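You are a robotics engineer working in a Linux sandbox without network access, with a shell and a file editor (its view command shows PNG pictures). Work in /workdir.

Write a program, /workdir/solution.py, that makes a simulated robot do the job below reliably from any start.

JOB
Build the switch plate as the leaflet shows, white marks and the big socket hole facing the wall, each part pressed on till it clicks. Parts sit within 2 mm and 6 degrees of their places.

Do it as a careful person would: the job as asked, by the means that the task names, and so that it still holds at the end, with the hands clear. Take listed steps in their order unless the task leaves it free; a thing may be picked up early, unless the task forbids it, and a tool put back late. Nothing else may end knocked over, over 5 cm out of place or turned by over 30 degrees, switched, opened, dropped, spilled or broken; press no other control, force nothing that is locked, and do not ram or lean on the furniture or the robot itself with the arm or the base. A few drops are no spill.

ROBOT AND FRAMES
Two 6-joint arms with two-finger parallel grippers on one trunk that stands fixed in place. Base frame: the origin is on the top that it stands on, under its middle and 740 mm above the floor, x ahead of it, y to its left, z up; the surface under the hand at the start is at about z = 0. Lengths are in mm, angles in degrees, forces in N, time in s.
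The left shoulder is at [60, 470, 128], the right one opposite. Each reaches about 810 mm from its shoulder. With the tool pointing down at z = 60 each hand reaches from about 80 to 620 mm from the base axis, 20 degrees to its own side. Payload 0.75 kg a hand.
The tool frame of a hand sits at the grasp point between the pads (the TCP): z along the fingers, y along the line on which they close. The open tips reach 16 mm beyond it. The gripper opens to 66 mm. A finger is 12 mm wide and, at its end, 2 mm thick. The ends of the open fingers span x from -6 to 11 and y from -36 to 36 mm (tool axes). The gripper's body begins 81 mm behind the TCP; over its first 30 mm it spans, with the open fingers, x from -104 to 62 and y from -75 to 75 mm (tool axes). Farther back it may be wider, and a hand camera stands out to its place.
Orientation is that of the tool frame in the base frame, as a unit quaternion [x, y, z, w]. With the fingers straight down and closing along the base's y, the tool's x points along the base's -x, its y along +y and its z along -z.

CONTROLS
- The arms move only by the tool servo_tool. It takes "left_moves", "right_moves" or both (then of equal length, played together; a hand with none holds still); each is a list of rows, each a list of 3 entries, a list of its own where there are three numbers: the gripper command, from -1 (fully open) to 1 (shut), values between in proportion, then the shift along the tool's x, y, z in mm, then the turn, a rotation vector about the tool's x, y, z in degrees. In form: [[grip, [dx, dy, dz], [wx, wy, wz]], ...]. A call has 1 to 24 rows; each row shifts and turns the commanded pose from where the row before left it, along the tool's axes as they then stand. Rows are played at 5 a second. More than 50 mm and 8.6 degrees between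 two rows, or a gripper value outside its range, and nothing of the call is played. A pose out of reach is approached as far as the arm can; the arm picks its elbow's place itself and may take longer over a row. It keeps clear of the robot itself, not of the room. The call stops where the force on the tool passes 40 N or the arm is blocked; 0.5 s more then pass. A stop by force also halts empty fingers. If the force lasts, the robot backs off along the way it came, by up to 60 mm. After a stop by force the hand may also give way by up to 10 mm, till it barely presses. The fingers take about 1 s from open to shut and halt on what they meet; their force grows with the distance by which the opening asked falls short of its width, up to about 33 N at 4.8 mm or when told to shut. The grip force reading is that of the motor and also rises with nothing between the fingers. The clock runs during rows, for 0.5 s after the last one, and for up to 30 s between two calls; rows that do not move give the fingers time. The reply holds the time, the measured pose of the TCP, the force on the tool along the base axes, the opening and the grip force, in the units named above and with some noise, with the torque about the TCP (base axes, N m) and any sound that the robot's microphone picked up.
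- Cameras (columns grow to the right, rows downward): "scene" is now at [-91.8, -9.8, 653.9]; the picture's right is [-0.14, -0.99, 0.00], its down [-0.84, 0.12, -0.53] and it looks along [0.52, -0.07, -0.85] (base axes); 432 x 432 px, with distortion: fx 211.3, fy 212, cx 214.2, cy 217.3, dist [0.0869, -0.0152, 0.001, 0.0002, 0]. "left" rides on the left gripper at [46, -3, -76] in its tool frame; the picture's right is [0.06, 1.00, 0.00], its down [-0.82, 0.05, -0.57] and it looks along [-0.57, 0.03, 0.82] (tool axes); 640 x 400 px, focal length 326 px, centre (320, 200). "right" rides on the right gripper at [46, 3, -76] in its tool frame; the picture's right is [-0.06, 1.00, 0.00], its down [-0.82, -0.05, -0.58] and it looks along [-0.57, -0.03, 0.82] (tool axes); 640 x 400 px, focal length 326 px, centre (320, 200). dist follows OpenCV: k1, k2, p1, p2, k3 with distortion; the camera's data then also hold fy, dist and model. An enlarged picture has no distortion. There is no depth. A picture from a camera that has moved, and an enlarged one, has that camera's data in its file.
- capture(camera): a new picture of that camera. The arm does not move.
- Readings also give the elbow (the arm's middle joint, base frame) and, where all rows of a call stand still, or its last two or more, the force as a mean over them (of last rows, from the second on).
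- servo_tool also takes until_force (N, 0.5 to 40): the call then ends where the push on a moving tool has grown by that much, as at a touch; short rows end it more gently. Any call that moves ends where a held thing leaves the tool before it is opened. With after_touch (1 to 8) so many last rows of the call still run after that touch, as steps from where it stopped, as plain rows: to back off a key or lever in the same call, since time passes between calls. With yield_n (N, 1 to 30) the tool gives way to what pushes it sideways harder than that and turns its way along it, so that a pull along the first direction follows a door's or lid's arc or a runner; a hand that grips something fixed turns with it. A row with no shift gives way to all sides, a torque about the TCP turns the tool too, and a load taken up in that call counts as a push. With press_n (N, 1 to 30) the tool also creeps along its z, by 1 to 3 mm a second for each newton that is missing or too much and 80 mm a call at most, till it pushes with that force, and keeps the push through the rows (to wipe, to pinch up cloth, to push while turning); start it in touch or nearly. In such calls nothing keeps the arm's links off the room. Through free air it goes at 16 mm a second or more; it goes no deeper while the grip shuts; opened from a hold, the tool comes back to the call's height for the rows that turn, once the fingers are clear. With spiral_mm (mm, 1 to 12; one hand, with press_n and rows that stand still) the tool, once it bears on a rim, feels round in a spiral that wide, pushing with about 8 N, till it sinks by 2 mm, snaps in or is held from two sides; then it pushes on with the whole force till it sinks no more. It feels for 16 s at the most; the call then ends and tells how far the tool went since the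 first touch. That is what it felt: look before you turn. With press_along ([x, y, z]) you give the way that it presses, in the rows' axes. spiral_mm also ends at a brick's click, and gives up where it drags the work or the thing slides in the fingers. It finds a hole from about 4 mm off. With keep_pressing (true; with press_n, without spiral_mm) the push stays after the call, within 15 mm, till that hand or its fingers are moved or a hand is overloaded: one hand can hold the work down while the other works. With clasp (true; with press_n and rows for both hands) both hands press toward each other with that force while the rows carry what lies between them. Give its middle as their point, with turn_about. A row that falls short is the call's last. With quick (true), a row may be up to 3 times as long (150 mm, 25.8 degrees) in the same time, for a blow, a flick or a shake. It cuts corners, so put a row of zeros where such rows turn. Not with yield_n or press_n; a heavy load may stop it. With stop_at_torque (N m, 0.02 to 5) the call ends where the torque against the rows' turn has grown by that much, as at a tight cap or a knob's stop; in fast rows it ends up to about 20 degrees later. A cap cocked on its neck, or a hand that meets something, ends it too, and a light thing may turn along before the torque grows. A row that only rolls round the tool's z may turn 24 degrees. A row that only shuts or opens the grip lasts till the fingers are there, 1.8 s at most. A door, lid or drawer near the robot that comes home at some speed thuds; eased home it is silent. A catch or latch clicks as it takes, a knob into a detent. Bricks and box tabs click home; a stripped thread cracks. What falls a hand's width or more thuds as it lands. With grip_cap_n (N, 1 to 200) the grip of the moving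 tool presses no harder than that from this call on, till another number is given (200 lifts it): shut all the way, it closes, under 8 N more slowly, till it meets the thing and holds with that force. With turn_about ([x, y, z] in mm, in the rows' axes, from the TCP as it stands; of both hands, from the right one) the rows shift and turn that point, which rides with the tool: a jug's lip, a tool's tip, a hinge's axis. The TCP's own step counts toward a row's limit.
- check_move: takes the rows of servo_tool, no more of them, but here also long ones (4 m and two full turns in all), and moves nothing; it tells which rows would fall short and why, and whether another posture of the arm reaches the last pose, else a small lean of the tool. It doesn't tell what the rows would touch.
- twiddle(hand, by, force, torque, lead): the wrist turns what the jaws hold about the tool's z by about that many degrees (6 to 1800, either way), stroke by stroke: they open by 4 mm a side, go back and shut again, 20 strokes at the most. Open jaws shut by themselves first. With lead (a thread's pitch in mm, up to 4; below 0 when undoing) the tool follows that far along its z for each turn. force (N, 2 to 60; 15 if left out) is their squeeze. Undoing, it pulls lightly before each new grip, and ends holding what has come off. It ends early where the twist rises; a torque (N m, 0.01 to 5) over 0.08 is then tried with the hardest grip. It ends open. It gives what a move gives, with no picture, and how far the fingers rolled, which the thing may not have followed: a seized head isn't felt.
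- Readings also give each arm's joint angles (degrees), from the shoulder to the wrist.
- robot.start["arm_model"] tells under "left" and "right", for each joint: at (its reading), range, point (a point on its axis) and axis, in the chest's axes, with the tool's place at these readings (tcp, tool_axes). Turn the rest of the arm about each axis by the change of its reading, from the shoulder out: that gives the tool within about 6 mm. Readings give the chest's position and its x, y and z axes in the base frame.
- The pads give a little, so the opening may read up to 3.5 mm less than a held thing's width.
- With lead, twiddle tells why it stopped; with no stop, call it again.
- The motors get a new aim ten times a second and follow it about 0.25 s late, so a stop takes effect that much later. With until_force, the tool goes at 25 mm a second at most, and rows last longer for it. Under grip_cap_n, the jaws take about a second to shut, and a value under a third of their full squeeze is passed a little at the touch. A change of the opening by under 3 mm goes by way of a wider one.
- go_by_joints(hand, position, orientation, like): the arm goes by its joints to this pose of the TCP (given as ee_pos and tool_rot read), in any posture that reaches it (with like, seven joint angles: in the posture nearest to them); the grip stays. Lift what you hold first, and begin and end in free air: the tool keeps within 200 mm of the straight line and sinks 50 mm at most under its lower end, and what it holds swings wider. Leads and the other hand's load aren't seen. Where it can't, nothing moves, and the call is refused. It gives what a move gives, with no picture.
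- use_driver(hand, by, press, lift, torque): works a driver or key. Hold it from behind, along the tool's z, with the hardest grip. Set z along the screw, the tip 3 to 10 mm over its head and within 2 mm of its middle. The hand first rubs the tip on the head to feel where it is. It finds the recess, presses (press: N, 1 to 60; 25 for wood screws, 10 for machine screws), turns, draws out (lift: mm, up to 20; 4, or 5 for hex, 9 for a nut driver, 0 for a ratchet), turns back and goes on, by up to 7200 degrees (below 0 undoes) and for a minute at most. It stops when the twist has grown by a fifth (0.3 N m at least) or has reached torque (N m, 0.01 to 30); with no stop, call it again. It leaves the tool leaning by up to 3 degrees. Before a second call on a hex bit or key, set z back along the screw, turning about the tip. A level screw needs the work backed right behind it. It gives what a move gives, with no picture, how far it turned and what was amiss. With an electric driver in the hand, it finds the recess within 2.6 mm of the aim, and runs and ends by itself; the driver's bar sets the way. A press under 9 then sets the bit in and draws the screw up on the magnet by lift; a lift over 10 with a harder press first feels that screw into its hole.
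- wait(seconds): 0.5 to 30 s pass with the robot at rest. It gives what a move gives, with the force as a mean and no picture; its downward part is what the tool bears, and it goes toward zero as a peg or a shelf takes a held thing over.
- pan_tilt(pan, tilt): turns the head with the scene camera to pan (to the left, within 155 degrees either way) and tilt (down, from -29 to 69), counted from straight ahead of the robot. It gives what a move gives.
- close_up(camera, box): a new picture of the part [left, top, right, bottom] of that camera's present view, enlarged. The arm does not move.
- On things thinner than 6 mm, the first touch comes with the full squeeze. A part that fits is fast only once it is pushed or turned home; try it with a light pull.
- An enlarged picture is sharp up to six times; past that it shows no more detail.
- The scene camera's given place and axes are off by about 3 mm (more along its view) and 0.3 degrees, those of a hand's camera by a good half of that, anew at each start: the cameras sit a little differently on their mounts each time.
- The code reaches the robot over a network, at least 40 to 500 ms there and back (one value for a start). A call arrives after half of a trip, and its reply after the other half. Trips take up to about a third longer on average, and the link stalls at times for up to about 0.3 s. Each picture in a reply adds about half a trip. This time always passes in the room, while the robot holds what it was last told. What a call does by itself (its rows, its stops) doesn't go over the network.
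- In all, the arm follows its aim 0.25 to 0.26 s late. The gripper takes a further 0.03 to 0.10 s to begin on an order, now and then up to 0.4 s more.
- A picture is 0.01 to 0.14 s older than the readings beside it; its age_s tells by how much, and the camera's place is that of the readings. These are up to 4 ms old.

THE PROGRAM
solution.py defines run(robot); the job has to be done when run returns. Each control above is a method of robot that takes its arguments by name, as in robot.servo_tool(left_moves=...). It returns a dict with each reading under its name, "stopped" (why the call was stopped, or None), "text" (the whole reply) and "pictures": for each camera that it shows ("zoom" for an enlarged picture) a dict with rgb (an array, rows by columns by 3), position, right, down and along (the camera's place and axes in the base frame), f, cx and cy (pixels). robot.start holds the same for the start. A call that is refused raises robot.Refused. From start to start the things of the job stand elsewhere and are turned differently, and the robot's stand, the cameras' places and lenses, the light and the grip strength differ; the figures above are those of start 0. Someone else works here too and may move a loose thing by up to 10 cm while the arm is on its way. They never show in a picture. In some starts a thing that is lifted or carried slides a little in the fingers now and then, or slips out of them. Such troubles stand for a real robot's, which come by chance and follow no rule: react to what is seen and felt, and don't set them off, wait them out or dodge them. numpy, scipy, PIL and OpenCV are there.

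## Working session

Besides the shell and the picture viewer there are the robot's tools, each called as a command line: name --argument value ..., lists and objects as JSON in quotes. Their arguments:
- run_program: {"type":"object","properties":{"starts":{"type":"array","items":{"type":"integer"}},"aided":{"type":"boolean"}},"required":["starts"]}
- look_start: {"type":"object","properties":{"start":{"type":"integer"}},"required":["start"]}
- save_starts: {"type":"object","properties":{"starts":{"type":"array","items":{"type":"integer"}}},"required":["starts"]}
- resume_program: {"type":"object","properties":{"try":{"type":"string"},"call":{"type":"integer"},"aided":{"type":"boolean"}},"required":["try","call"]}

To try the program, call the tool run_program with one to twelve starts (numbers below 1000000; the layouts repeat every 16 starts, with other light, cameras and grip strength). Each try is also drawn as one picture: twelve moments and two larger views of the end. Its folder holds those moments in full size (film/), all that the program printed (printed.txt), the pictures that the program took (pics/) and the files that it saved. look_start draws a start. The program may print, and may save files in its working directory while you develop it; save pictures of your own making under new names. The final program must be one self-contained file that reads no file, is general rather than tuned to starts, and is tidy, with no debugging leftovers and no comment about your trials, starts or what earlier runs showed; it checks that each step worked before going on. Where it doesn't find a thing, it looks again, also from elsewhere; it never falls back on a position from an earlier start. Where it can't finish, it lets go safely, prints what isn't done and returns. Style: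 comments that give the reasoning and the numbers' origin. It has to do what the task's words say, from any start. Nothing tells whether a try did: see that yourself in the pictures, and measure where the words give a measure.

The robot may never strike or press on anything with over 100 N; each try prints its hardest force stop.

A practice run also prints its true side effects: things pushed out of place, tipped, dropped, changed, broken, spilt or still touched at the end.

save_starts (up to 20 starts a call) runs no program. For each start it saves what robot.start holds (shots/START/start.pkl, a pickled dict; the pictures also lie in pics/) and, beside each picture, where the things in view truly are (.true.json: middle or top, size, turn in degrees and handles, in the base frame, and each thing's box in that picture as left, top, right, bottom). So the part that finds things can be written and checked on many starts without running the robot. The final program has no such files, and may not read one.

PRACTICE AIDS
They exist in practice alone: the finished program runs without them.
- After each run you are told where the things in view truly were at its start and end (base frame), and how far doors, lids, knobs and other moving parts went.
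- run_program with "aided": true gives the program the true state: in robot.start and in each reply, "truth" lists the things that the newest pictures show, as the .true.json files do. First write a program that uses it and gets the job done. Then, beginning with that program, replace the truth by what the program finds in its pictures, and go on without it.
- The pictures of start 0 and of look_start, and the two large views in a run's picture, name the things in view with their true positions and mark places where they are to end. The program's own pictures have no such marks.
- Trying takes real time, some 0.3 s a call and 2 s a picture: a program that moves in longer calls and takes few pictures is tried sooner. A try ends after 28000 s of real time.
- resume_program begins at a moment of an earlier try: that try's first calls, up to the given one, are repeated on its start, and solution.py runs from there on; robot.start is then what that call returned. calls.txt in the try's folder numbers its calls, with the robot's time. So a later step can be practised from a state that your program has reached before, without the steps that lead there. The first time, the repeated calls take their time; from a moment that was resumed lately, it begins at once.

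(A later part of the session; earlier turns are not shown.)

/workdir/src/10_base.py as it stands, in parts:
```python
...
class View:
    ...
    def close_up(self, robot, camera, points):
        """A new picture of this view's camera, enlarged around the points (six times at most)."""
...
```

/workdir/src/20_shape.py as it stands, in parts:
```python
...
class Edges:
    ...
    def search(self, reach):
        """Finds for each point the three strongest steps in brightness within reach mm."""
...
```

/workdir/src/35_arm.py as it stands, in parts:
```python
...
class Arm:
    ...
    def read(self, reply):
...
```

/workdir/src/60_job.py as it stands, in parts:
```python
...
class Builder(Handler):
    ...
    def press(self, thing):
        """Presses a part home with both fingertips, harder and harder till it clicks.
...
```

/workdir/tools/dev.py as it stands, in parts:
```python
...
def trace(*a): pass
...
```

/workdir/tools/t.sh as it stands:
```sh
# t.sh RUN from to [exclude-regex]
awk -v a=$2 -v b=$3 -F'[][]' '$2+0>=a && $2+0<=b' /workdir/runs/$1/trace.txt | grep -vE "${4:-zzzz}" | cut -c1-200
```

```bash
cd /workdir && sh tools/t.sh 019_start10 385 425 "settle" | tail -50; echo; sh tools/t.sh 019_start11 235 280 "settle" | tail -50
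```

```text
[385]   press 30 4.48 [-1.69 -2.23  4.57 -0.14  0.23 -0.34] [ 3.05  3.67 30.86]
[386]   press 30 4.47 [-1.7  -2.33  4.57 -0.14  0.26 -0.37] [ 2.83  3.31 30.45]
[387]   press 30 4.48 [-1.69 -2.32  4.57 -0.11  0.24 -0.37] [ 2.79  2.95 30.24]
[388]   press 30 4.48 [-1.69 -2.32  4.57 -0.11  0.24 -0.37] [ 2.76  3.15 29.96]
[389]   press 30 4.48 [-1.69 -2.32  4.57 -0.11  0.24 -0.37] [ 2.68  2.73 30.12]
[390]   press 30 4.48 [-1.69 -2.32  4.57 -0.11  0.24 -0.37] [ 2.52  2.81 29.73]
[390] PRESSED blue switch 4.48 30 29.73 0
[402]   press 6 18.8 [-0.96 -1.28 18.87 -0.21  0.18  0.02] [1.3 0.7 3.9]
[403]   press 9 13.71 [-2.04 -2.79 13.92 -0.67  0.51  0.02] [1.4 1.8 2. ]
[404]   press 9 10.14 [-1.5  -1.86 10.33 -0.59  0.46  0.03] [1.4 2.5 3.7]
[405]   press 9 6.14 [-1.38 -1.36  6.33 -0.59  0.47  0.05] [2.  0.7 6.6]
[406]   press 9 5.32 [-1.13 -1.2   5.44 -0.38  0.31 -0.06] [ 4.8  5.2 14.2]
[407]   press 12 5.22 [-1.63 -0.97  5.36 -0.28  0.36 -0.07] [-1.4 -2.   9.9]
[408]   press 15 5.02 [-1.64 -0.97  5.16 -0.29  0.37 -0.07] [ 0.3 -0.4 13.8]
[409]   press 18 4.83 [-1.62 -0.96  4.96 -0.25  0.34 -0.07] [ 3.5  4.7 20.9]
[410]   press 21 4.79 [-1.59 -1.03  4.87 -0.11  0.24 -0.08] [ 1.  -0.5 20. ]
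[411]   press 24 4.69 [-1.58 -1.13  4.77 -0.11  0.23 -0.08] [ 2.1  2.  24.5]
[412]   press 27 4.68 [-1.69 -1.33  4.77 -0.13  0.24 -0.09] [ 3.   3.6 27.3]
[413]   press 30 4.61 [-1.56 -1.53  4.67 -0.13  0.13 -0.05] [ 2.6  3.2 30.3]
[414]   press 30 4.79 [-1.97 -1.84  4.86 -0.17  0.16 -0.03] [ 6.3  6.8 32.3]
[415]   press 30 4.69 [-2.08 -1.84  4.76 -0.18  0.18 -0.03] [ 5.5  6.  31.2]
[416]   press 30 4.59 [-2.17 -1.95  4.66 -0.2   0.15  0.  ] [ 5.45  6.03 30.58]
[417]   press 30 4.6 [-2.17 -1.94  4.66 -0.17  0.13 -0.  ] [ 5.62  5.97 30.24]
[418]   press 30 4.61 [-2.15 -1.96  4.65 -0.22  0.07  0.06] [ 5.63  5.7  30.1 ]
[419]   press 30 4.61 [-2.15 -1.96  4.65 -0.22  0.07  0.06] [ 5.43  5.59 29.84]
[420]   press 30 4.61 [-2.15 -1.96  4.65 -0.22  0.07  0.06] [ 5.14  5.19 29.47]
[421]   press 30 4.61 [-2.15 -1.96  4.65 -0.22  0.07  0.06] [ 4.77  5.03 29.6 ]
[422]   press 30 4.61 [-2.15 -1.96  4.65 -0.22  0.07  0.06] [ 4.17  3.52 29.05]
[423]   press 30 4.61 [-2.15 -1.85  4.66 -0.21  0.06  0.06] [ 2.24  0.94 28.05]
[424]   press 30 4.61 [-2.15 -1.85  4.66 -0.21  0.06  0.06] [ 2.21  1.03 27.95]
[425]   >> servo_tool stopped in row 4 (right hand): the force on the tool passed its limit at 40 N (the readings are from after the stop); the commanded pose is now the measured one ['stops so far: 1
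[425] TROUBLE the right arm was stopped: stopped in row 4 (right hand): the force on the tool passed its limit at 40 N (the readings are from after the stop); the commanded pose is now the measured on

[235]   sink [ 0.52 -0.04 28.61  0.12 -0.83 -0.26] 0.53 0.66
[236]   sink [ 0.21 -0.24 28.51 -0.18 -0.54 -0.21] 0.68 0.52
[237]   sink [-0.91  0.11 26.65 -0.25 -0.35  0.22] 0.62 1.77
[238]   sink [-0.48  0.08 25.95 -0.3  -0.41  0.2 ] 0.59 3.04
[239]   sink [-0.46  0.23 25.33 -0.19 -0.43 -0.06] 0.76 3.75
[240]   sink [-0.05 -0.05 24.04 -0.36 -0.5  -0.02] 0.82 1.57
[241]   sink [ 0.29  0.01 23.43 -0.44 -0.6  -0.04] 0.9 1.52
[242]   sink [ 0.45 -0.5  21.43 -0.64 -0.75 -0.04] 0.85 1.25
[243]   sink [ 0.55 -0.6  21.13 -0.65 -0.76 -0.05] 1.02 2.66
[244]   sink [ 0.28  0.39 19.51 -0.53 -0.78 -0.03] 0.98 3.0
[245]   sink [ 0.43 -0.23 17.01 -0.77 -0.94 -0.04] 0.89 1.32
[246]   sink [ 0.36 -0.16 16.11 -0.83 -1.01 -0.04] 0.91 1.67
[247]   sink [ 0.36 -0.16 15.81 -0.83 -1.02 -0.04] 1.06 2.84
[248] hold switch 0.97 43.4 [ 0.    0.3  -0.02  0.5   0.03 -0.21] tip [ 0.65 -0.28 15.26]
[248] ENGAGED [ 0.37  0.15 15.79 -0.33 -0.99 -0.24]
[257]   press 6 20.18 [-0.37 -0.14 20.23 -0.13  0.14 -0.03] [-0.3 -1.5  2.1]
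[258]   press 9 16.83 [-0.57 -0.46 16.92 -0.24  0.24 -0.03] [1.3 2.7 2.9]
[259]   press 9 14.55 [-1.   -1.29 14.71 -0.42  0.39 -0.06] [1.7 1.8 4.6]
[260]   press 9 11.85 [-0.67 -0.8  12.01 -0.44  0.42 -0.05] [1.  2.  3.6]
[261]   press 9 8.54 [-0.63 -1.    8.7  -0.45  0.42 -0.06] [1.5 0.9 3.1]
[262]   press 9 6.56 [-0.56 -0.81  6.68 -0.42  0.29  0.01] [2.2 2.  6.8]
[263]   press 12 5.63 [-0.28 -0.68  5.69 -0.25  0.12 -0.  ] [ 6.4  6.7 16.8]
[264]   press 15 5.67 [-0.36 -0.82  5.71 -0.08  0.12 -0.09] [ 6.2  6.7 18.9]
[265]   press 18 5.22 [-1.22 -1.11  5.33 -0.15  0.32 -0.11] [-3.2 -2.2 14.1]
[266]   press 21 5.05 [-1.19 -1.09  5.13 -0.07  0.25 -0.11] [ 5.2  6.1 24.4]
[267]   press 24 4.95 [-1.18 -1.19  5.03 -0.07  0.24 -0.11] [ 5.7  5.5 27.5]
[268]   press 27 4.84 [-1.61 -1.37  4.95 -0.04  0.34 -0.15] [ 5.5  6.2 27.1]
[269]   press 30 4.75 [-1.49 -1.46  4.85 -0.01  0.3  -0.17] [ 5.3  5.  32.1]
[270]   press 30 4.75 [-1.59 -1.56  4.85 -0.01  0.3  -0.17] [ 5.37  5.29 32.36]
[271]   press 30 4.75 [-1.6  -1.66  4.85 -0.02  0.31 -0.17] [ 4.6   4.86 31.77]
[272]   press 30 4.74 [-1.6  -1.76  4.85 -0.03  0.32 -0.18] [ 4.28  4.14 31.47]
[273]   press 30 4.74 [-1.59 -1.89  4.83 -0.09  0.25 -0.13] [ 3.85  3.81 31.25]
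[274]   press 30 4.75 [-1.58 -1.88  4.83 -0.06  0.22 -0.13] [ 3.37  3.49 31.28]
[275]   press 30 4.42 [-1.9  -2.09  4.53 -0.12  0.29 -0.12] [ 3.57  3.22 30.88]
[276]   press 30 4.42 [-1.9  -2.09  4.53 -0.12  0.29 -0.12] [ 2.7  3.1 30.6]
[277]   press 30 4.32 [-2.01 -2.09  4.43 -0.13  0.3  -0.11] [ 3.39  2.88 30.35]
[278]   press 30 4.33 [-1.99 -2.09  4.43 -0.1   0.27 -0.11] [ 2.87  2.79 29.94]
[279]   press 30 4.33 [-1.99 -2.09  4.43 -0.1   0.27 -0.11] [ 2.65  2.6  30.03]
[280]   press 30 4.33 [-1.99 -2.09  4.43 -0.1   0.27 -0.11] [ 2.75  2.36 30.06]
[280] PRESSED red switch 4.33 30 30.06 0
```

```bash
cd /workdir && ls runs/019_start11 runs/019_start11/film | head -40; ls runs/019_start11/pics | awk -F_ '$1>=240 && $1<=330' | head -30; cat runs/019_start11/printed.txt | tail -30
```

```text
runs/019_start11:
calls.txt
film
film.png
pics
printed.txt
solution.py
trace.txt
views.pkl

runs/019_start11/film:
00_0s.png
01_45s.png
02_94s.png
03_151s.png
04_221s.png
05_331s.png
06_456s.png
07_514s.png
08_567s.png
09_618s.png
10_670s.png
11_723s.png
243_zoom.json
243_zoom.png
248_zoom.json
248_zoom.png
249_right.json
249_right.png
266_zoom.json
266_zoom.png
267_right.json
267_right.png
282_zoom.json
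282_zoom.png
the socket isn't where it was
the red switch doesn't go home
the red switch is nowhere to be seen
the red switch is nowhere to be seen
the red switch is nowhere to be seen
the red switch is nowhere to be seen
```

```bash
cd /workdir && ls runs/019_start11/pics | grep png | awk -F_ '$1>=280 && $1<=420' | tr '\n' ' '; ls runs/019_start10/pics | grep png | awk -F_ '$1>=380 && $1<=520' | tr '\n' ' '; cat tools/g.py; cat tools/dev.py
```

```text
282_zoom.png 360_scene.png 365_scene.png 366_zoom.png 367_zoom.png 368_zoom.png 369_zoom.png 370_zoom.png 371_zoom.png 378_scene.png 379_zoom.png 380_zoom.png 381_zoom.png 382_zoom.png 383_zoom.png 384_zoom.png 385_zoom.png 386_zoom.png 393_scene.png 394_zoom.png 395_zoom.png 396_zoom.png 397_zoom.png 398_zoom.png 399_zoom.png 406_scene.png 407_zoom.png 408_zoom.png 409_zoom.png 410_zoom.png 411_zoom.png 412_zoom.png 413_zoom.png 418_scene.png 419_zoom.png 420_zoom.png 395_zoom.png 476_scene.png 477_zoom.png 482_scene.png 483_zoom.png 484_zoom.png 485_zoom.png 486_zoom.png 487_zoom.png 494_scene.png 495_zoom.png 496_zoom.png 497_zoom.png 498_zoom.png 499_zoom.png 500_zoom.png 507_scene.png 508_zoom.png 509_zoom.png 510_zoom.png 511_zoom.png 512_zoom.png 519_scene.png 520_zoom.png # usage: g.py RUN [tags or call numbers...] [-cN cols] [-sX scale] [-n nodots]
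exec(open('/workdir/tools/dev.py').read())
R=load_views(sys.argv[1]); a=sys.argv[2:]; o={x[1]:x[2:] for x in a if x[0]=='-'}; a=[x for x in a if x[0]!='-']
if not a: print([(r[1],r[0]) for r in R])
else: gallery([r for r in R if r[0] in a or str(r[1]) in a or f'{r[1]}{r[0]}' in a][:int(o.get('m',12))],int(o.get('c',3)),float(o.get('s',1)),dots='n' not in o)
import glob,pickle,json,sys
for _f in sorted(glob.glob('/workdir/src/[0-9]*.py')): exec(compile(open(_f).read(),_f,'exec'))
np.set_printoptions(precision=2,suppress=True,linewidth=170)
def draw(view,items,scale=1,gamma=0.6,blockers=()):
    im=(255*(view.rgb[...,::-1]/255.)**gamma).astype(np.uint8)
    im=cv2.resize(im,None,fx=scale,fy=scale,interpolation=cv2.INTER_CUBIC)
    for it in items:
        sh,T=it[:2]
        e=Edges(view,sh,T,it[2] if len(it)>2 else blockers)
        if len(e.points)<2: continue
        e.search(1.0); off,w=e.misfit(T,0.3); ok=(abs(off)<np.maximum(.35,1/e.scale))&(w>0)
        for p,o in zip(e.pixels,ok):
            cv2.circle(im,tuple(int(round(x*16)) for x in (p+.5)*scale-.5),16,(0,255,0) if o else (0,0,255),-1,cv2.LINE_AA,4)
    return im
def sheet(ims,cols=2,name='out/a.png'):
    h=max(i.shape[0] for i in ims);w=max(i.shape[1] for i in ims)
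    ims=[cv2.copyMakeBorder(i,0,h-i.shape[0],0,w-i.shape[1],0) for i in ims]
    while len(ims)%cols: ims.append(ims[0]*0)
    cv2.imwrite('/workdir/'+name,np.vstack([np.hstack(ims[i:i+cols]) for i in range(0,len(ims),cols)]))
def show(T): return np.concatenate([T[:3,3],turn_of(T)]).round(2)
def pnp(view,obj,px):
    K=np.array([[view.f,0,view.centre[0]],[0,view.f,view.centre[1]],[0,0,1]])
    ok,r,t=cv2.solvePnP(np.array(obj,float),np.array(px,float),K,None,flags=cv2.SOLVEPNP_SQPNP)
    return view.T@pose(t.ravel(),np.degrees(r.ravel()))
def bundle(make,params,free,groups,reaches=(1.5,1,0.7,0.5),blk=lambda v:()):
    """groups: list of [views,T]; refine params"""
    for reach in reaches:
      for g in groups: g[1]=Fit(g[0],make(**params),g[1],[50]*3+[20]*3,[reach,reach],blk(g[0][0])).T
      for rep in range(2):
        sh=make(**params); n=len(free); Js=[];rs=[]
        alt=[make(**{**params,k:params[k]+1e-4}) for k in free]
        for gi,(views,T) in enumerate(groups):
            for v in views:
                e=Edges(v,sh,T,blk(v))
                if len(e.points)<4: continue
                e.search(reach); off,w=e.misfit(T,reach*.5); J=np.zeros((len(off),n+6*len(groups)))
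                J[:,n+6*gi:n+6*gi+6]=e.jacobian(T)
                for k,a in enumerate(alt):
                    e2=Edges(v,a,T,blk(v))
                    if len(e2.points)==len(e.points): J[:,k]=np.sum((e2.pixels-e.pixels)*e.normal,1)/e.scale/1e-4
                sw=np.sqrt(w)/(0.05+0.3/e.scale); Js.append(J*sw[:,None]); rs.append(off*sw)
        J=np.vstack(Js);r=np.concatenate(rs); H=J.T@J+np.eye(J.shape[1])*1e-2; d=np.linalg.solve(H,J.T@r)
        for k,x in zip(free,d): params[k]+=x
        for gi,g in enumerate(groups): g[1]=g[1]@pose(d[n+6*gi:n+6*gi+3],d[n+6*gi+3:n+6*gi+6])
    sd=np.sqrt(np.diag(np.linalg.inv(H)))
    print(' '.join(f'{k}={params[k]:.2f}({s:.2f})' for k,s in zip(free,sd)),'rms',r.std().round(2))
    return params
def tool_of(r,hand):
    T=np.eye(4);T[:3,:3]=Rotation.from_quat(r[hand+'_tool_rot']).as_matrix();T[:3,3]=r[hand+'_ee_pos'];return T
def fing0(w):
    s=Shape(3)
    for sg in (-1,1):
        P=np.array([[0,0,1,16],[0,0,-1,70],[0,-sg,0,-w/2],[1,0,.22,9.5+.22*16],[-1,0,.2,.5+.2*16],[0,sg,.35,w/2+1.5+.35*16]],float)
        s.solids.append(P/np.linalg.norm(P[:,:3],axis=1)[:,None])
    return s
def plot(series,w=640,h=200):
    im=np.full((h,w,3),255,np.uint8); lo=min(min(s) for s in series);hi=max(max(s) for s in series)
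    for s,c in zip(series,((255,0,0),(0,0,255),(0,150,0),(0,0,0))):
        P=np.column_stack([np.linspace(5,w-5,len(s)),h-5-(np.array(s)-lo)/(hi-lo)*(h-10)]).astype(np.int32)
        cv2.polylines(im,[P],False,c,1,cv2.LINE_AA)
        for p in P: cv2.circle(im,tuple(int(x) for x in p),1,c,-1)
    cv2.putText(im,f'{lo:.2f}..{hi:.2f}',(5,15),0,.5,(0,0,0)); return im
def load_views(run):
    out=[]
    with open(glob.glob(f'/workdir/runs/{run}')[0]+'/views.pkl','rb') as f:
        while True:
            try: tag,n,d,items,blk=pickle.load(f)
            except EOFError: return out
            out.append((tag,n,d,items,blk))
def mkview(d):
    v=object.__new__(View); v.__dict__=dict(d); v.rgb=cv2.imdecode(d['rgb'],1); v.log=np.log(v.rgb.astype(np.float32)+25); return v
def shp(k): return FRAME if k=='frame' else SHAPES[k]
def gallery(recs,cols=3,scale=1,name='out/a.png',dots=True):
    ims=[]
    for tag,n,d,items,blk in recs:
        im=draw(mkview(d),[(shp(k),T) for k,T in items] if dots else [],scale,blockers=blk); cv2.putText(im,f'{n} {tag}',(5,18),0,.6,(0,255,255),2); ims.append(im)
    sheet(ims,cols,name)
def trace(*a): pass
def keep(*a,**k): pass
```

View /workdir/runs/019_start11/film.png

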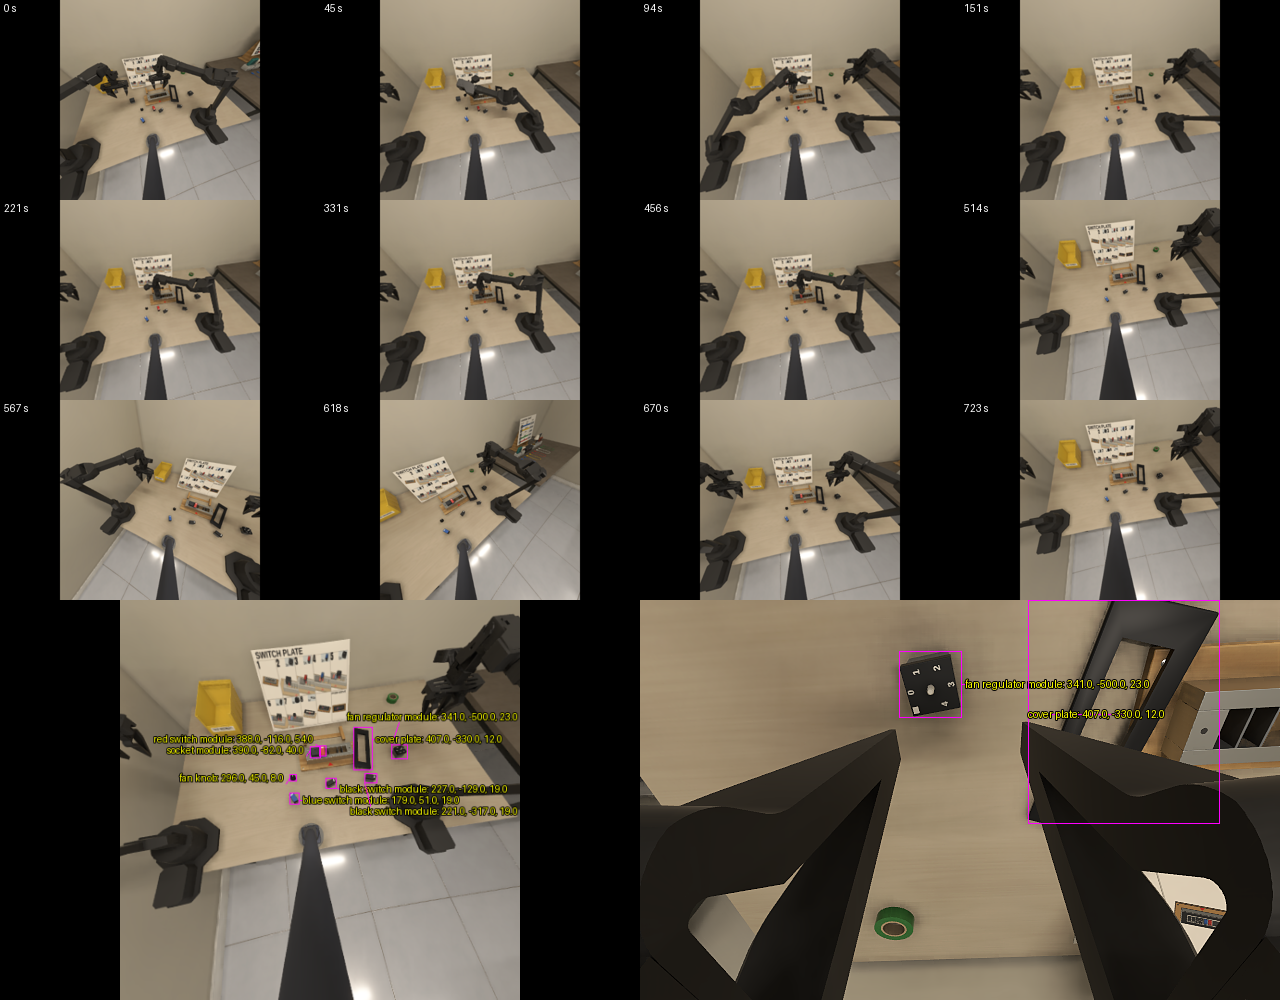

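```bash
cd /workdir && python3 - <<'E'
import cv2,numpy as np
ims=[cv2.imread(f'runs/019_start11/pics/{n}_zoom.png') for n in (366,367,368,369,370,371)]
ims=[(255*(i/255.)**0.6).astype(np.uint8) for i in ims]
cv2.imwrite('out/a.png',np.vstack([np.hstack(ims[:3]),np.hstack(ims[3:])]))
E
sed -n 255,285p runs/019_start11/calls.txt | cut -c1-150
```

```text
255 364.1 s servo_tool
256 365.6 s servo_tool
257 367.1 s servo_tool
258 368.6 s servo_tool
259 370.1 s servo_tool
260 371.6 s servo_tool
261 373.1 s servo_tool
262 374.5 s servo_tool
263 376.0 s servo_tool
264 377.5 s servo_tool
265 379.0 s servo_tool
266 380.5 s servo_tool
267 382.0 s servo_tool
268 383.5 s servo_tool
269 385.0 s servo_tool
270 386.5 s servo_tool
271 388.0 s servo_tool
272 389.4 s servo_tool
273 390.9 s servo_tool
274 392.4 s servo_tool
275 393.9 s servo_tool
276 395.4 s servo_tool
277 396.9 s servo_tool
278 398.4 s servo_tool
279 399.9 s servo_tool
280 401.4 s servo_tool
281 402.9 s servo_tool
282 405.0 s servo_tool
283 406.5 s servo_tool
284 407.4 s go_by_joints
285 409.1 s servo_tool
```

View /workdir/out/a.png

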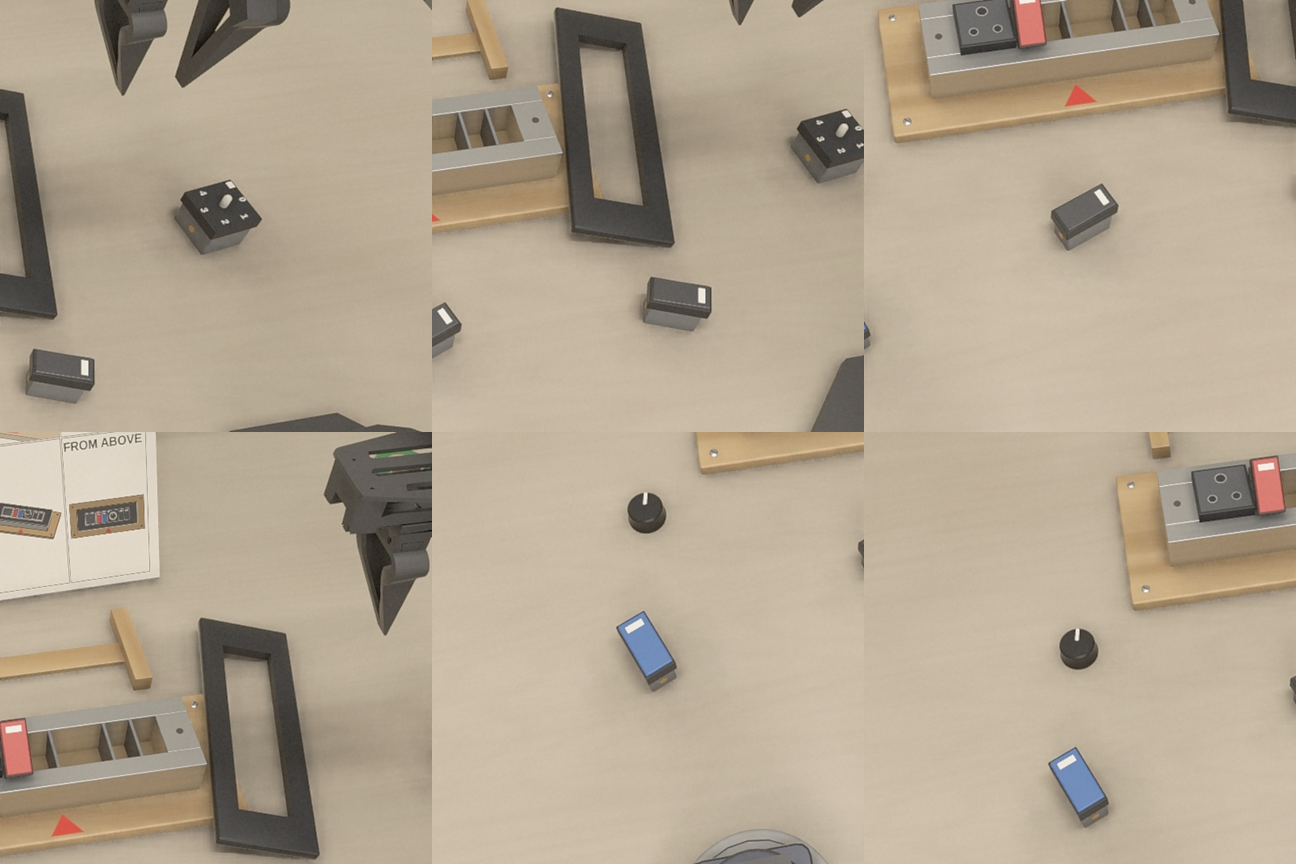

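```bash
cd /workdir && cat > solution.py <<'E'
import numpy as np
def run(robot):
    def look(tag):
        r = robot.close_up(camera="right", box=[160,150,480,350])
        w = robot.wait(seconds=0.5)
        print(tag, w["right_ee_pos"], w["right_width"], w["right_wrist_force"], [t for t in r["truth"] if "red" in str(t)])
    look("at")
    g = 1-2*30/66
    for k in range(5):
        robot.servo_tool(right_moves=[[g,[0,0,-3],[0,0,0]]]*3)
        look(k)
E
```

```text
(no output)
```

resume_program --try "019_start11" --call 266 --aided true

```text
start 11: the program ran to its end; ended at 396 s after 17 calls; force stops 0; side effects: none; picture: runs/020_start11/film.png
truly, at the start (base frame, mm): socket module middle [417.0, 120.0, 18.0], turned 7.0 degrees; red switch module middle [264.0, -69.0, 19.0], turned 95.0 degrees; blue switch module middle [179.0, 51.0, 19.0], turned -66.0 degrees; fan regulator module middle [341.0, -500.0, 23.0], turned -172.0 degrees; black switch module middle [227.0, -129.0, 19.0], turned -159.0 degrees; black switch module middle [221.0, -317.0, 19.0], turned 158.0 degrees; fan knob middle [296.0, 45.0, 8.0], turned -98.0 degrees; cover plate middle [407.0, -330.0, 12.0], turned -14.0 degrees; cover rest middle [522.0, -147.0, 8.0], turned -90.0 degrees; switch plate leaflet middle [702.0, -93.0, 133.0], turned -88.0 degrees
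truly, at the end (base frame, mm): socket module middle [390.0, -82.0, 40.0], turned -90.0 degrees; red switch module middle [388.0, -116.0, 54.0], turned -90.0 degrees; blue switch module middle [179.0, 51.0, 19.0], turned -66.0 degrees; fan regulator module middle [341.0, -500.0, 23.0], turned -172.0 degrees; black switch module middle [227.0, -129.0, 19.0], turned -159.0 degrees; black switch module middle [221.0, -317.0, 19.0], turned 158.0 degrees; fan knob middle [296.0, 45.0, 8.0], turned -98.0 degrees; cover plate middle [407.0, -330.0, 12.0], turned -14.0 degrees; cover rest middle [522.0, -147.0, 8.0], turned -90.0 degrees; switch plate leaflet middle [702.0, -93.0, 133.0], turned -88.0 degrees
at [393.4, -116.2, 78.2] 30.4 [6.1, 6.3, 23.3] [{'name': 'red switch module', 'centre': [388.0, -116.0, 54.0], 'size': [22.0, 44.0, 37.0], 'yaw': -90.0, 'tilt': 35, 'foot_top_z': [26.0, 82.0]}]
0 [392.4, -117.2, 77.7] 31.2 [-2.0, -3.5, 8.8] [{'name': 'red switch module', 'centre': [388.0, -116.0, 54.0], 'size': [22.0, 44.0, 37.0], 'yaw': -90.0, 'tilt': 34, 'foot_top_z': [26.0, 82.0]}]
1 [392.3, -119.2, 79.5] 31.2 [-2.8, -4.7, 1.1] [{'name': 'red switch module', 'centre': [388.0, -117.0, 55.0], 'size': [22.0, 44.0, 37.0], 'yaw': -90.0, 'tilt': 35, 'foot_top_z': [26.0, 83.0]}]
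2 [390.6, -120.6, 83.3] 30.7 [-4.9, -5.9, -1.5] [{'name': 'red switch module', 'centre': [387.0, -117.0, 56.0], 'size': [22.0, 44.0, 37.0], 'yaw': -90.0, 'tilt': 39, 'foot_top_z': [27.0, 85.0]}]
3 [389.2, -119.3, 89.4] 30.4 [-6.9, -9.0, -2.7] [{'name': 'red switch module', 'centre': [386.0, -116.0, 57.0], 'size': [22.0, 44.0, 37.0], 'yaw': -90.0, 'tilt': 43, 'foot_top_z': [28.0, 86.0]}]
4 [388.8, -119.0, 95.3] 30.4 [-5.3, -6.5, -3.8] [{'name': 'red switch module', 'centre': [388.0, -116.0, 54.0], 'size': [22.0, 44.0, 37.0], 'yaw': -90.0, 'tilt': 34, 'foot_top_z': [26.0, 82.0]}]
```

```bash
cd /workdir && python3 - <<'E'
import cv2,numpy as np,glob
fs=sorted(glob.glob('runs/020_start11/pics/*_zoom.png'))[-6:]
print(fs)
ims=[cv2.imread(f) for f in fs]
ims=[(255*(i/255.)**0.6).astype(np.uint8) for i in ims]
cv2.imwrite('out/a.png',np.vstack([np.hstack([ims[0],ims[3]]),np.hstack(ims[4:])]))
E
```

```text
['runs/020_start11/pics/306_zoom.png', 'runs/020_start11/pics/309_zoom.png', 'runs/020_start11/pics/312_zoom.png', 'runs/020_start11/pics/315_zoom.png', 'runs/020_start11/pics/319_zoom.png', 'runs/020_start11/pics/322_zoom.png']
```

View /workdir/out/a.png

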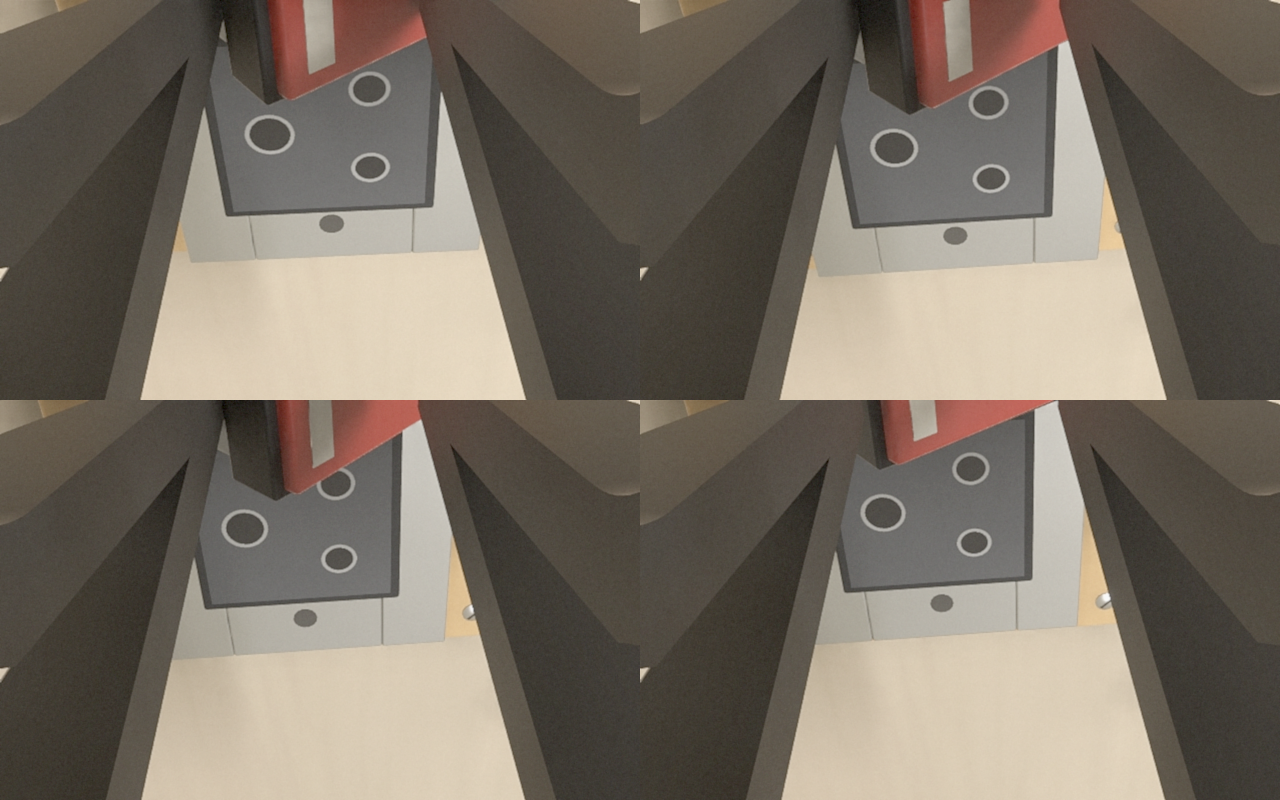

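```bash
cd /workdir && grep -h -A40 "ENGAGED" runs/018_start*/trace.txt | grep "inspect.*switch" | cut -c1-100 | awk 'NR%2==1' | head -30; sh tools/t.sh 019_start11 248 258; sh tools/t.sh 019_start10 355 372 | tail -22
```

```text
[248] hold switch 0.97 43.4 [ 0.    0.3  -0.02  0.5   0.03 -0.21] tip [ 0.65 -0.28 15.26]
[248] ENGAGED [ 0.37  0.15 15.79 -0.33 -0.99 -0.24]
[255]   settle [-0.13  0.39  1.64  0.05 -0.01 -0.01] [ 0.09  0.89 -0.11  0.01  0.33  0.04] [ 0.05  1.02  0.3   0.01 -0.02 -0.02]
[256]   settle [-0.37 -0.04  0.53 -0.1   0.12 -0.02] [-0.04  0.74  0.07 -0.01  0.02 -0.02] [ 0.06  1.06  0.36  0.02  0.08 -0.  ]
[257]   press 6 20.18 [-0.37 -0.14 20.23 -0.13  0.14 -0.03] [-0.3 -1.5  2.1]
[258]   press 9 16.83 [-0.57 -0.46 16.92 -0.24  0.24 -0.03] [1.3 2.7 2.9]
[355]   sink [ 0.84 -0.6  15.37 -1.46 -1.86  0.01] 1.07 5.41
[356] hold switch 0.98 42.6 [-0.19  0.22  0.14  0.47  0.38 -0.27] tip [ 0.24  0.64 13.57]
[356] ENGAGED [ 0.64 -0.38 15.5  -0.98 -1.47 -0.26]
[363]   settle [-0.38  0.47  2.1   0.03 -0.12  0.36] [ 0.15  0.81  0.23  0.04 -0.15  0.22] [ 0.17  1.01  0.47 -0.1  -0.17 -0.08]
[364]   settle [ 0.19 -0.23  1.5   0.02  0.03  0.07] [-0.13  0.77  0.05  0.02 -0.03  0.19] [ 0.02  1.    0.47  0.03 -0.09 -0.1 ]
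[365]   settle [ 0.17 -0.35  0.89 -0.05  0.08  0.07] [ 0.03  0.73  0.02  0.01 -0.06  0.05] [-0.01  1.01  0.46  0.02 -0.01 -0.16]
[366]   settle [ 0.3  -0.03  0.7   0.01  0.04  0.18] [ 0.04  0.45  0.    0.01 -0.12  0.03] [-0.02  0.97  0.47  0.02 -0.11 -0.33]
[367]   press 6 18.02 [-0.78 -0.99 18.07 -0.25  0.1  -0.42] [-0.5  0.9  1.7]
[368]   press 6 17.6 [-0.78 -1.1  17.66 -0.29  0.13 -0.43] [-3.  -2.7  2.6]
[369]   press 9 13.77 [-1.14 -1.88 13.93 -0.61  0.35 -0.44] [-1.2 -1.   3.7]
[370]   press 9 10.77 [-1.01 -1.67 10.93 -0.6   0.34 -0.44] [0.6 1.5 5.1]
[371]   press 9 7.68 [-1.45 -2.72  7.9  -0.82  0.5  -0.46] [-2.8 -3.   1.8]
[372]   press 9 6.08 [-1.18 -1.96  6.22 -0.57  0.32 -0.44] [1.8 1.8 6.7]
```

```bash
cd /workdir && awk '/def inspect/,/def recover/' runs/018_start3/solution.py; grep -n "ENGAGED" runs/018_start3/trace.txt | head -3
```

```text
    def inspect(self, step, thing, heights):
        """Finds a part that was let go over its seat, and gives its pose from there."""
        arm = self.right
        view = arm.look()
        seat = self.see_seat(step, view, thing, raised(self.scene.frame @ step.place, max(heights)))
        blockers = arm.fingers() + self.scene.solids(thing) + FRAME.solids_at(seat @ inv(step.place))
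        fit = max((Fit([view], thing.shape, raised(seat, height), (2, 2, 3, 3, 3, 3), (2.5, 1.5, 1, 0.5), blockers)
                   for height in heights), key=lambda fit: fit.share)
        keep("inspect", view, (thing.form, fit.T), blockers=blockers); trace("inspect", thing.name, fit.share, show(inv(seat) @ fit.T))
        if fit.share < 0.5:
            raise Trouble(f"the {thing.name} isn't in its place")
        thing.T = fit.T
        return inv(seat) @ fit.T

    def fit_module(self, step, thing):
        arm = self.right
        # It starts over the neighbour's rocker and ends with the fingertips just over the frame.
        self.engage(step, 39, 8)
        arm.set_fingers(arm.width + 9)
        arm.load = None
        self.inspect(step, thing, (1, 5, 9, 13, 17))
        tool = arm.T.copy()
        tool[:3, 3] += apply(thing.T, (0, 0, 28)) - apply(tool, TIP)
        if gap(tool, arm.T)[0] > 2:
            arm.line(tool, 3)
            arm.settle(tool, 1.2)
        arm.set_fingers(0)
        trace("regrip", apply(inv(thing.T) @ arm.T, TIP), arm.width)
        clicked = self.press()
        self.let_go(arm, 12, 25)
        return clicked

    def fit_knob(self, step, thing):
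        self.engage(step, step.rim + 8, 5)
        clicked = self.press()
        self.let_go(self.right, 12, 25)
        return clicked

    def fit_cover(self, step, thing):
        arm = self.right
        seat = self.engage(step, 24, 2)
        self.let_go(arm, 6, 45)
        self.inspect(step, thing, (1, 5, 9, 13))
        arm.opening = 62
        tool = seat @ leaning((0, 0, 11), 180, 0) @ pose(-TIP)
        arm.line(raised(tool, 30))
        arm.line(raised(tool, 8), 5)
        arm.settle(raised(tool, 8), 1.5)
        arm.line(tool, 2, free=False)
        clicked = self.press()
        arm.line(raised(arm.T, 50), 10)
        return clicked

    def build(self, step):
        thing = self.fetch(step)
        fit = {"knob": self.fit_knob, "cover": self.fit_cover}.get(thing.form, self.fit_module)
        clicked = fit(step, thing)
        off = self.inspect(step, thing, (0, 3))
        trace("DONE", step.name, clicked, show(off))
        thing.T = self.scene.frame @ step.place
        self.scene.built.append(thing)

    def recover(self):
```

```bash
cd /workdir && grep -h "inspect" runs/018_start*/trace.txt | grep -v "knob\|cover" | awk '{print}' | cut -c1-100 | awk 'NR%2==1' | head -40; awk '/def press/,/def inspect/' runs/018_start3/solution.py; grep -n "regrip" runs/018_start3/trace.txt
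```

```text
[169] inspect socket 1.0 [ 0.74  0.11  0.83  0.19 -0.33  0.1 ]
[237] inspect red switch 0.94 [ 0.18  0.45 16.13  0.48 -0.81 -0.75]
[343] inspect blue switch 0.95 [ 0.38 -0.17 14.76 -2.38 -1.26 -0.27]
[420] inspect regulator 0.92 [ 0.2  -0.28  0.69 -0.06  0.   -0.05]
[492] inspect black switch 0.98 [-0.89 -0.11 15.13 -3.66 -0.84  0.32]
[605] inspect black switch 0.95 [ 0.45 -0.08 10.35 -0.62 -0.51 -0.28]
[157] inspect socket 1.0 [ 0.1  -0.22  0.52 -0.26 -0.26 -0.1 ]
[231] inspect red switch 0.92 [ 0.02  0.62 14.49 -0.06  0.   -0.3 ]
[313] inspect blue switch 0.98 [-0.76 -0.16 15.51  2.65 -0.85 -0.23]
[390] inspect regulator 0.93 [ 0.08  0.15  0.24  0.36 -0.62 -0.02]
[459] inspect black switch 0.89 [-0.1   1.04 15.56 -1.23 -0.73 -0.65]
[534] inspect black switch 0.95 [ 0.2   0.83 14.94 -0.01 -0.86 -0.68]
[175] inspect socket 1.0 [ 0.08 -0.08  0.66  0.26 -0.43 -0.19]
[243] inspect red switch 0.89 [ 0.39 -0.01 15.52 -0.96 -1.01  0.16]
[317] inspect blue switch 0.92 [ 0.31  0.05 15.71 -0.94 -0.95  0.04]
[386] inspect regulator 0.89 [ 0.26 -0.01  0.62  0.05  0.22  0.05]
[446] inspect black switch 0.98 [-0.86 -0.13 15.39 -2.29 -1.07 -0.06]
[525] inspect black switch 0.98 [-0.38  0.02 15.38 -1.29 -0.95  0.07]
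[153] inspect socket 1.0 [ 0.36 -0.19  0.69  0.16 -0.33 -0.16]
[224] inspect red switch 0.92 [ 0.28 -0.18 15.54 -2.17 -0.94 -0.22]
[309] inspect blue switch 0.95 [ 0.51  0.03 15.34 -1.05 -1.01  0.12]
[384] inspect regulator 0.91 [ 0.09 -0.03  0.81  0.25 -0.35  0.14]
[447] inspect black switch 0.99 [-1.    0.06 15.25  3.01 -0.56  0.03]
[555] inspect black switch 0.96 [ 0.27  0.42 15.72  0.65 -0.92 -0.4 ]
[158] inspect socket 0.99 [ 0.01 -0.07  0.3   0.29 -0.13  0.26]
[223] inspect red switch 0.89 [ 0.    0.08 16.03  3.14 -0.48  0.03]
[158] inspect socket 1.0 [ 0.29 -0.09  0.57 -0.3  -0.04  0.5 ]
[218] inspect red switch 0.94 [ 0.1  -0.08 15.89 -1.4  -1.06  0.02]
[289] inspect blue switch 0.96 [ 0.22 -0.49 15.51 -1.6  -1.31  0.02]
[359] inspect regulator 0.96 [-0.11 -0.26  0.91 -0.35  0.42 -0.  ]
[421] inspect black switch 0.99 [-0.07  0.32 15.09  3.62 -0.5  -0.37]
[494] inspect black switch 0.99 [ 0.37  0.09 15.07  3.07 -1.   -0.05]
[112] inspect socket 1.0 [ 0.6   0.15  0.79  0.12 -0.35 -0.16]
[189] inspect red switch 0.94 [ 0.15  0.55 16.31  4.54 -1.1  -0.59]
[329] inspect blue switch 0.96 [ 0.35 -0.06 15.34 -1.54 -1.59 -0.37]
[403] inspect regulator 0.95 [ 0.53 -0.27  0.83 -0.05  0.06 -0.21]
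[471] inspect black switch 0.99 [-0.09  0.4  16.55  3.81  0.09 -0.23]
[586] inspect black switch 0.94 [-0.06  0.49 15.67  3.64 -0.76  0.  ]
[159] inspect socket 1.0 [ 0.22 -0.06  0.39  0.25 -0.42  0.38]
[222] inspect red switch 0.85 [ 0.2  -0.06 16.16 -1.87 -1.27 -0.31]
    def press(self):
        """Pushes straight down, harder and harder, until a click is heard."""
        arm = self.right
        clicks, start = arm.clicks, arm.T
        force = 6
        for _ in range(20):
            force += 3 * (arm.force[2] < 27)
            arm.push(raised(start, arm.T[2, 3] - start[2, 3]), force)
            trace("  press", force, change_between(start, arm.T), arm.force)
            if arm.clicks > clicks:
                break
        arm.push(arm.T, 0)
        return arm.clicks > clicks

    def inspect(self, step, thing, heights):
102:[176] regrip [ 0.09 -0.31 28.35] 43.1
168:[251] regrip [-0.17 -0.2  28.09] 43.1
231:[323] regrip [ 0.34 -0.32 27.75] 43.1
288:[387] regrip [ 0.03 -0.57 29.84] 43.4
346:[454] regrip [-0.57 -0.71 27.57] 43.1
416:[532] regrip [ 0.6  -0.21 26.91] 43.1
```

```bash
cd /workdir
cat > tools/rim.py <<'E'
# rim.py 018 019 : offsets at the rim crossing
import sys,glob,re,numpy as np
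for r in sys.argv[1:]:
  for d in sorted(glob.glob(f'/workdir/runs/{r}*')):
    rows=[];name=None
    try: L=open(d+'/trace.txt').read().splitlines()
    except: continue
    for l in L:
        m=re.search(r'== (?!relay)(.*) \S+$',l)
        if m: name=m[1]
        m=re.search(r'sink \[(.*)\] (\S+) (\S+)',l)
        if m: rows.append([float(x) for x in m[1].split()]+[float(m[2]),float(m[3])])
        if 'ENGAGED' in l or 'CAUGHT' in l:
            if not rows: continue
            a=np.array(rows); rows=[]
            rim={'knob':11,'cover':13}.get(name,24)
            k=np.argmax(a[:,2]<rim+.3) if (a[:,2]<rim+.3).any() else len(a)-1
            free=a[a[:,2]>rim+1]
            print(d[-11:],(name or '')[:7].ljust(7),'CAUGHT' if 'CAUGHT' in l else 'ok    ',*['%5.1f'%x for x in (*a[k-1,:3],*a[k,:3])],'| free pull %.2f F %.1f | in pull %.2f F %.1f'%(free[:,6].max(),free[:,7].max(),a[k:,6].max(),a[k:,7].max()),'| end',*['%5.1f'%x for x in a[-1,[0,1,3,4]]])
E
python3 tools/rim.py 018 019 | sort -k2,2 -s | cut -c1-150
```

```text
019_start12 black s ok       0.1  -0.4  24.4   0.1  -0.4  23.1 | free pull 0.93 F 3.9 | in pull 0.99 F 5.9 | end   0.5   0.2  -0.5  -1.4
019_start12 black s ok       0.2   0.0  24.6  -0.2   0.3  23.6 | free pull 0.94 F 3.6 | in pull 0.89 F 5.6 | end   0.4   0.4  -0.6  -1.8
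/019_start9 black s ok      -0.4   0.3  26.3   0.1  -0.8  24.3 | free pull 0.94 F 3.9 | in pull 1.04 F 6.2 | end   0.8  -0.5  -1.1  -1.6
/019_start9 black s CAUGHT  -0.4   0.1  25.0   0.5  -0.3  24.3 | free pull 0.93 F 3.7 | in pull 2.04 F 15.3 | end  -1.7   0.7  -0.3  -0.8
/019_start9 black s ok       0.1   0.0  24.5  -0.1   0.3  24.1 | free pull 0.95 F 4.3 | in pull 1.83 F 13.1 | end  -5.2  -0.7  -1.2  -0.9
019_start10 blue sw ok       0.8  -0.2  25.0   0.8  -0.4  24.1 | free pull 1.08 F 3.6 | in pull 1.07 F 5.4 | end   0.8  -0.6  -1.5  -1.9
019_start12 blue sw ok      -0.1  -0.5  25.9   1.3  -0.8  21.4 | free pull 1.22 F 3.6 | in pull 1.20 F 3.0 | end   0.9  -0.6  -0.8  -2.2
/019_start9 blue sw ok       0.8  -0.2  24.3   1.0  -0.2  24.1 | free pull 1.18 F 3.1 | in pull 1.26 F 5.0 | end  -0.3  -0.1  -1.1  -1.8
019_start12 cover   ok       0.0  -0.0  13.9  -0.6  -0.1  12.6 | free pull 0.98 F 3.4 | in pull 0.66 F 3.3 | end  -0.6  -0.2  -0.1  -0.2
/018_start8 knob    CAUGHT   0.0  -0.4  12.4   0.1  -0.1  10.0 | free pull 1.39 F 6.3 | in pull 2.06 F 16.8 | end  -2.2   1.8  -0.8   0.2
/018_start8 knob    CAUGHT   0.3   0.3  11.4  -0.6   0.0  10.2 | free pull 0.90 F 3.2 | in pull 2.05 F 12.8 | end  -1.4   0.3  -1.0  -0.1
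019_start12 knob    ok      -0.1  -0.4  12.8  -0.8   0.4  10.6 | free pull 0.74 F 3.7 | in pull 0.75 F 2.5 | end  -0.2  -0.2  -0.4  -0.9
019_start10 red swi ok      -0.2  -0.7  24.9   0.3  -0.3  23.4 | free pull 1.13 F 3.6 | in pull 1.04 F 5.6 | end   0.5  -0.0  -1.5  -1.6
019_start11 red swi ok      -0.5   0.2  25.3  -0.1  -0.1  24.0 | free pull 1.05 F 4.1 | in pull 1.06 F 3.0 | end   0.4  -0.2  -0.8  -1.0
019_start12 red swi ok      -1.2   0.3  25.2   0.8  -0.3  22.6 | free pull 1.28 F 4.0 | in pull 1.15 F 6.0 | end   0.4   0.1  -0.4  -1.1
/019_start9 red swi ok       0.9  -0.6  24.3   0.9  -0.7  24.0 | free pull 1.03 F 3.9 | in pull 1.04 F 4.9 | end   0.5  -0.6  -1.1  -2.0
019_start12 regulat ok      -0.8   0.6  25.7   0.6  -0.1  24.1 | free pull 0.97 F 3.3 | in pull 0.77 F 2.7 | end   0.8  -0.4  -0.7  -1.7
/019_start9 regulat ok      -0.6   0.0  25.7   0.4  -0.2  24.3 | free pull 0.95 F 3.3 | in pull 0.87 F 3.6 | end   0.6  -0.5  -1.3  -2.2
019_start10 socket  ok       1.2  -0.6  24.5   1.5  -0.8  23.1 | free pull 0.89 F 3.2 | in pull 1.15 F 4.0 | end   0.6  -0.5  -1.0  -1.4
019_start11 socket  ok       0.1   0.8  24.5   0.0   0.2  23.9 | free pull 0.92 F 3.5 | in pull 0.96 F 5.9 | end   0.5  -0.6  -1.4  -1.3
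019_start12 socket  ok       0.5   0.1  24.4   0.3  -0.1  23.4 | free pull 1.00 F 4.2 | in pull 1.21 F 8.2 | end   0.9  -0.3  -0.7  -1.7
/019_start9 socket  ok      -0.1   0.2  24.7   0.4  -0.1  23.8 | free pull 0.88 F 3.5 | in pull 0.78 F 3.9 | end   0.7  -0.0  -0.8  -1.9
```

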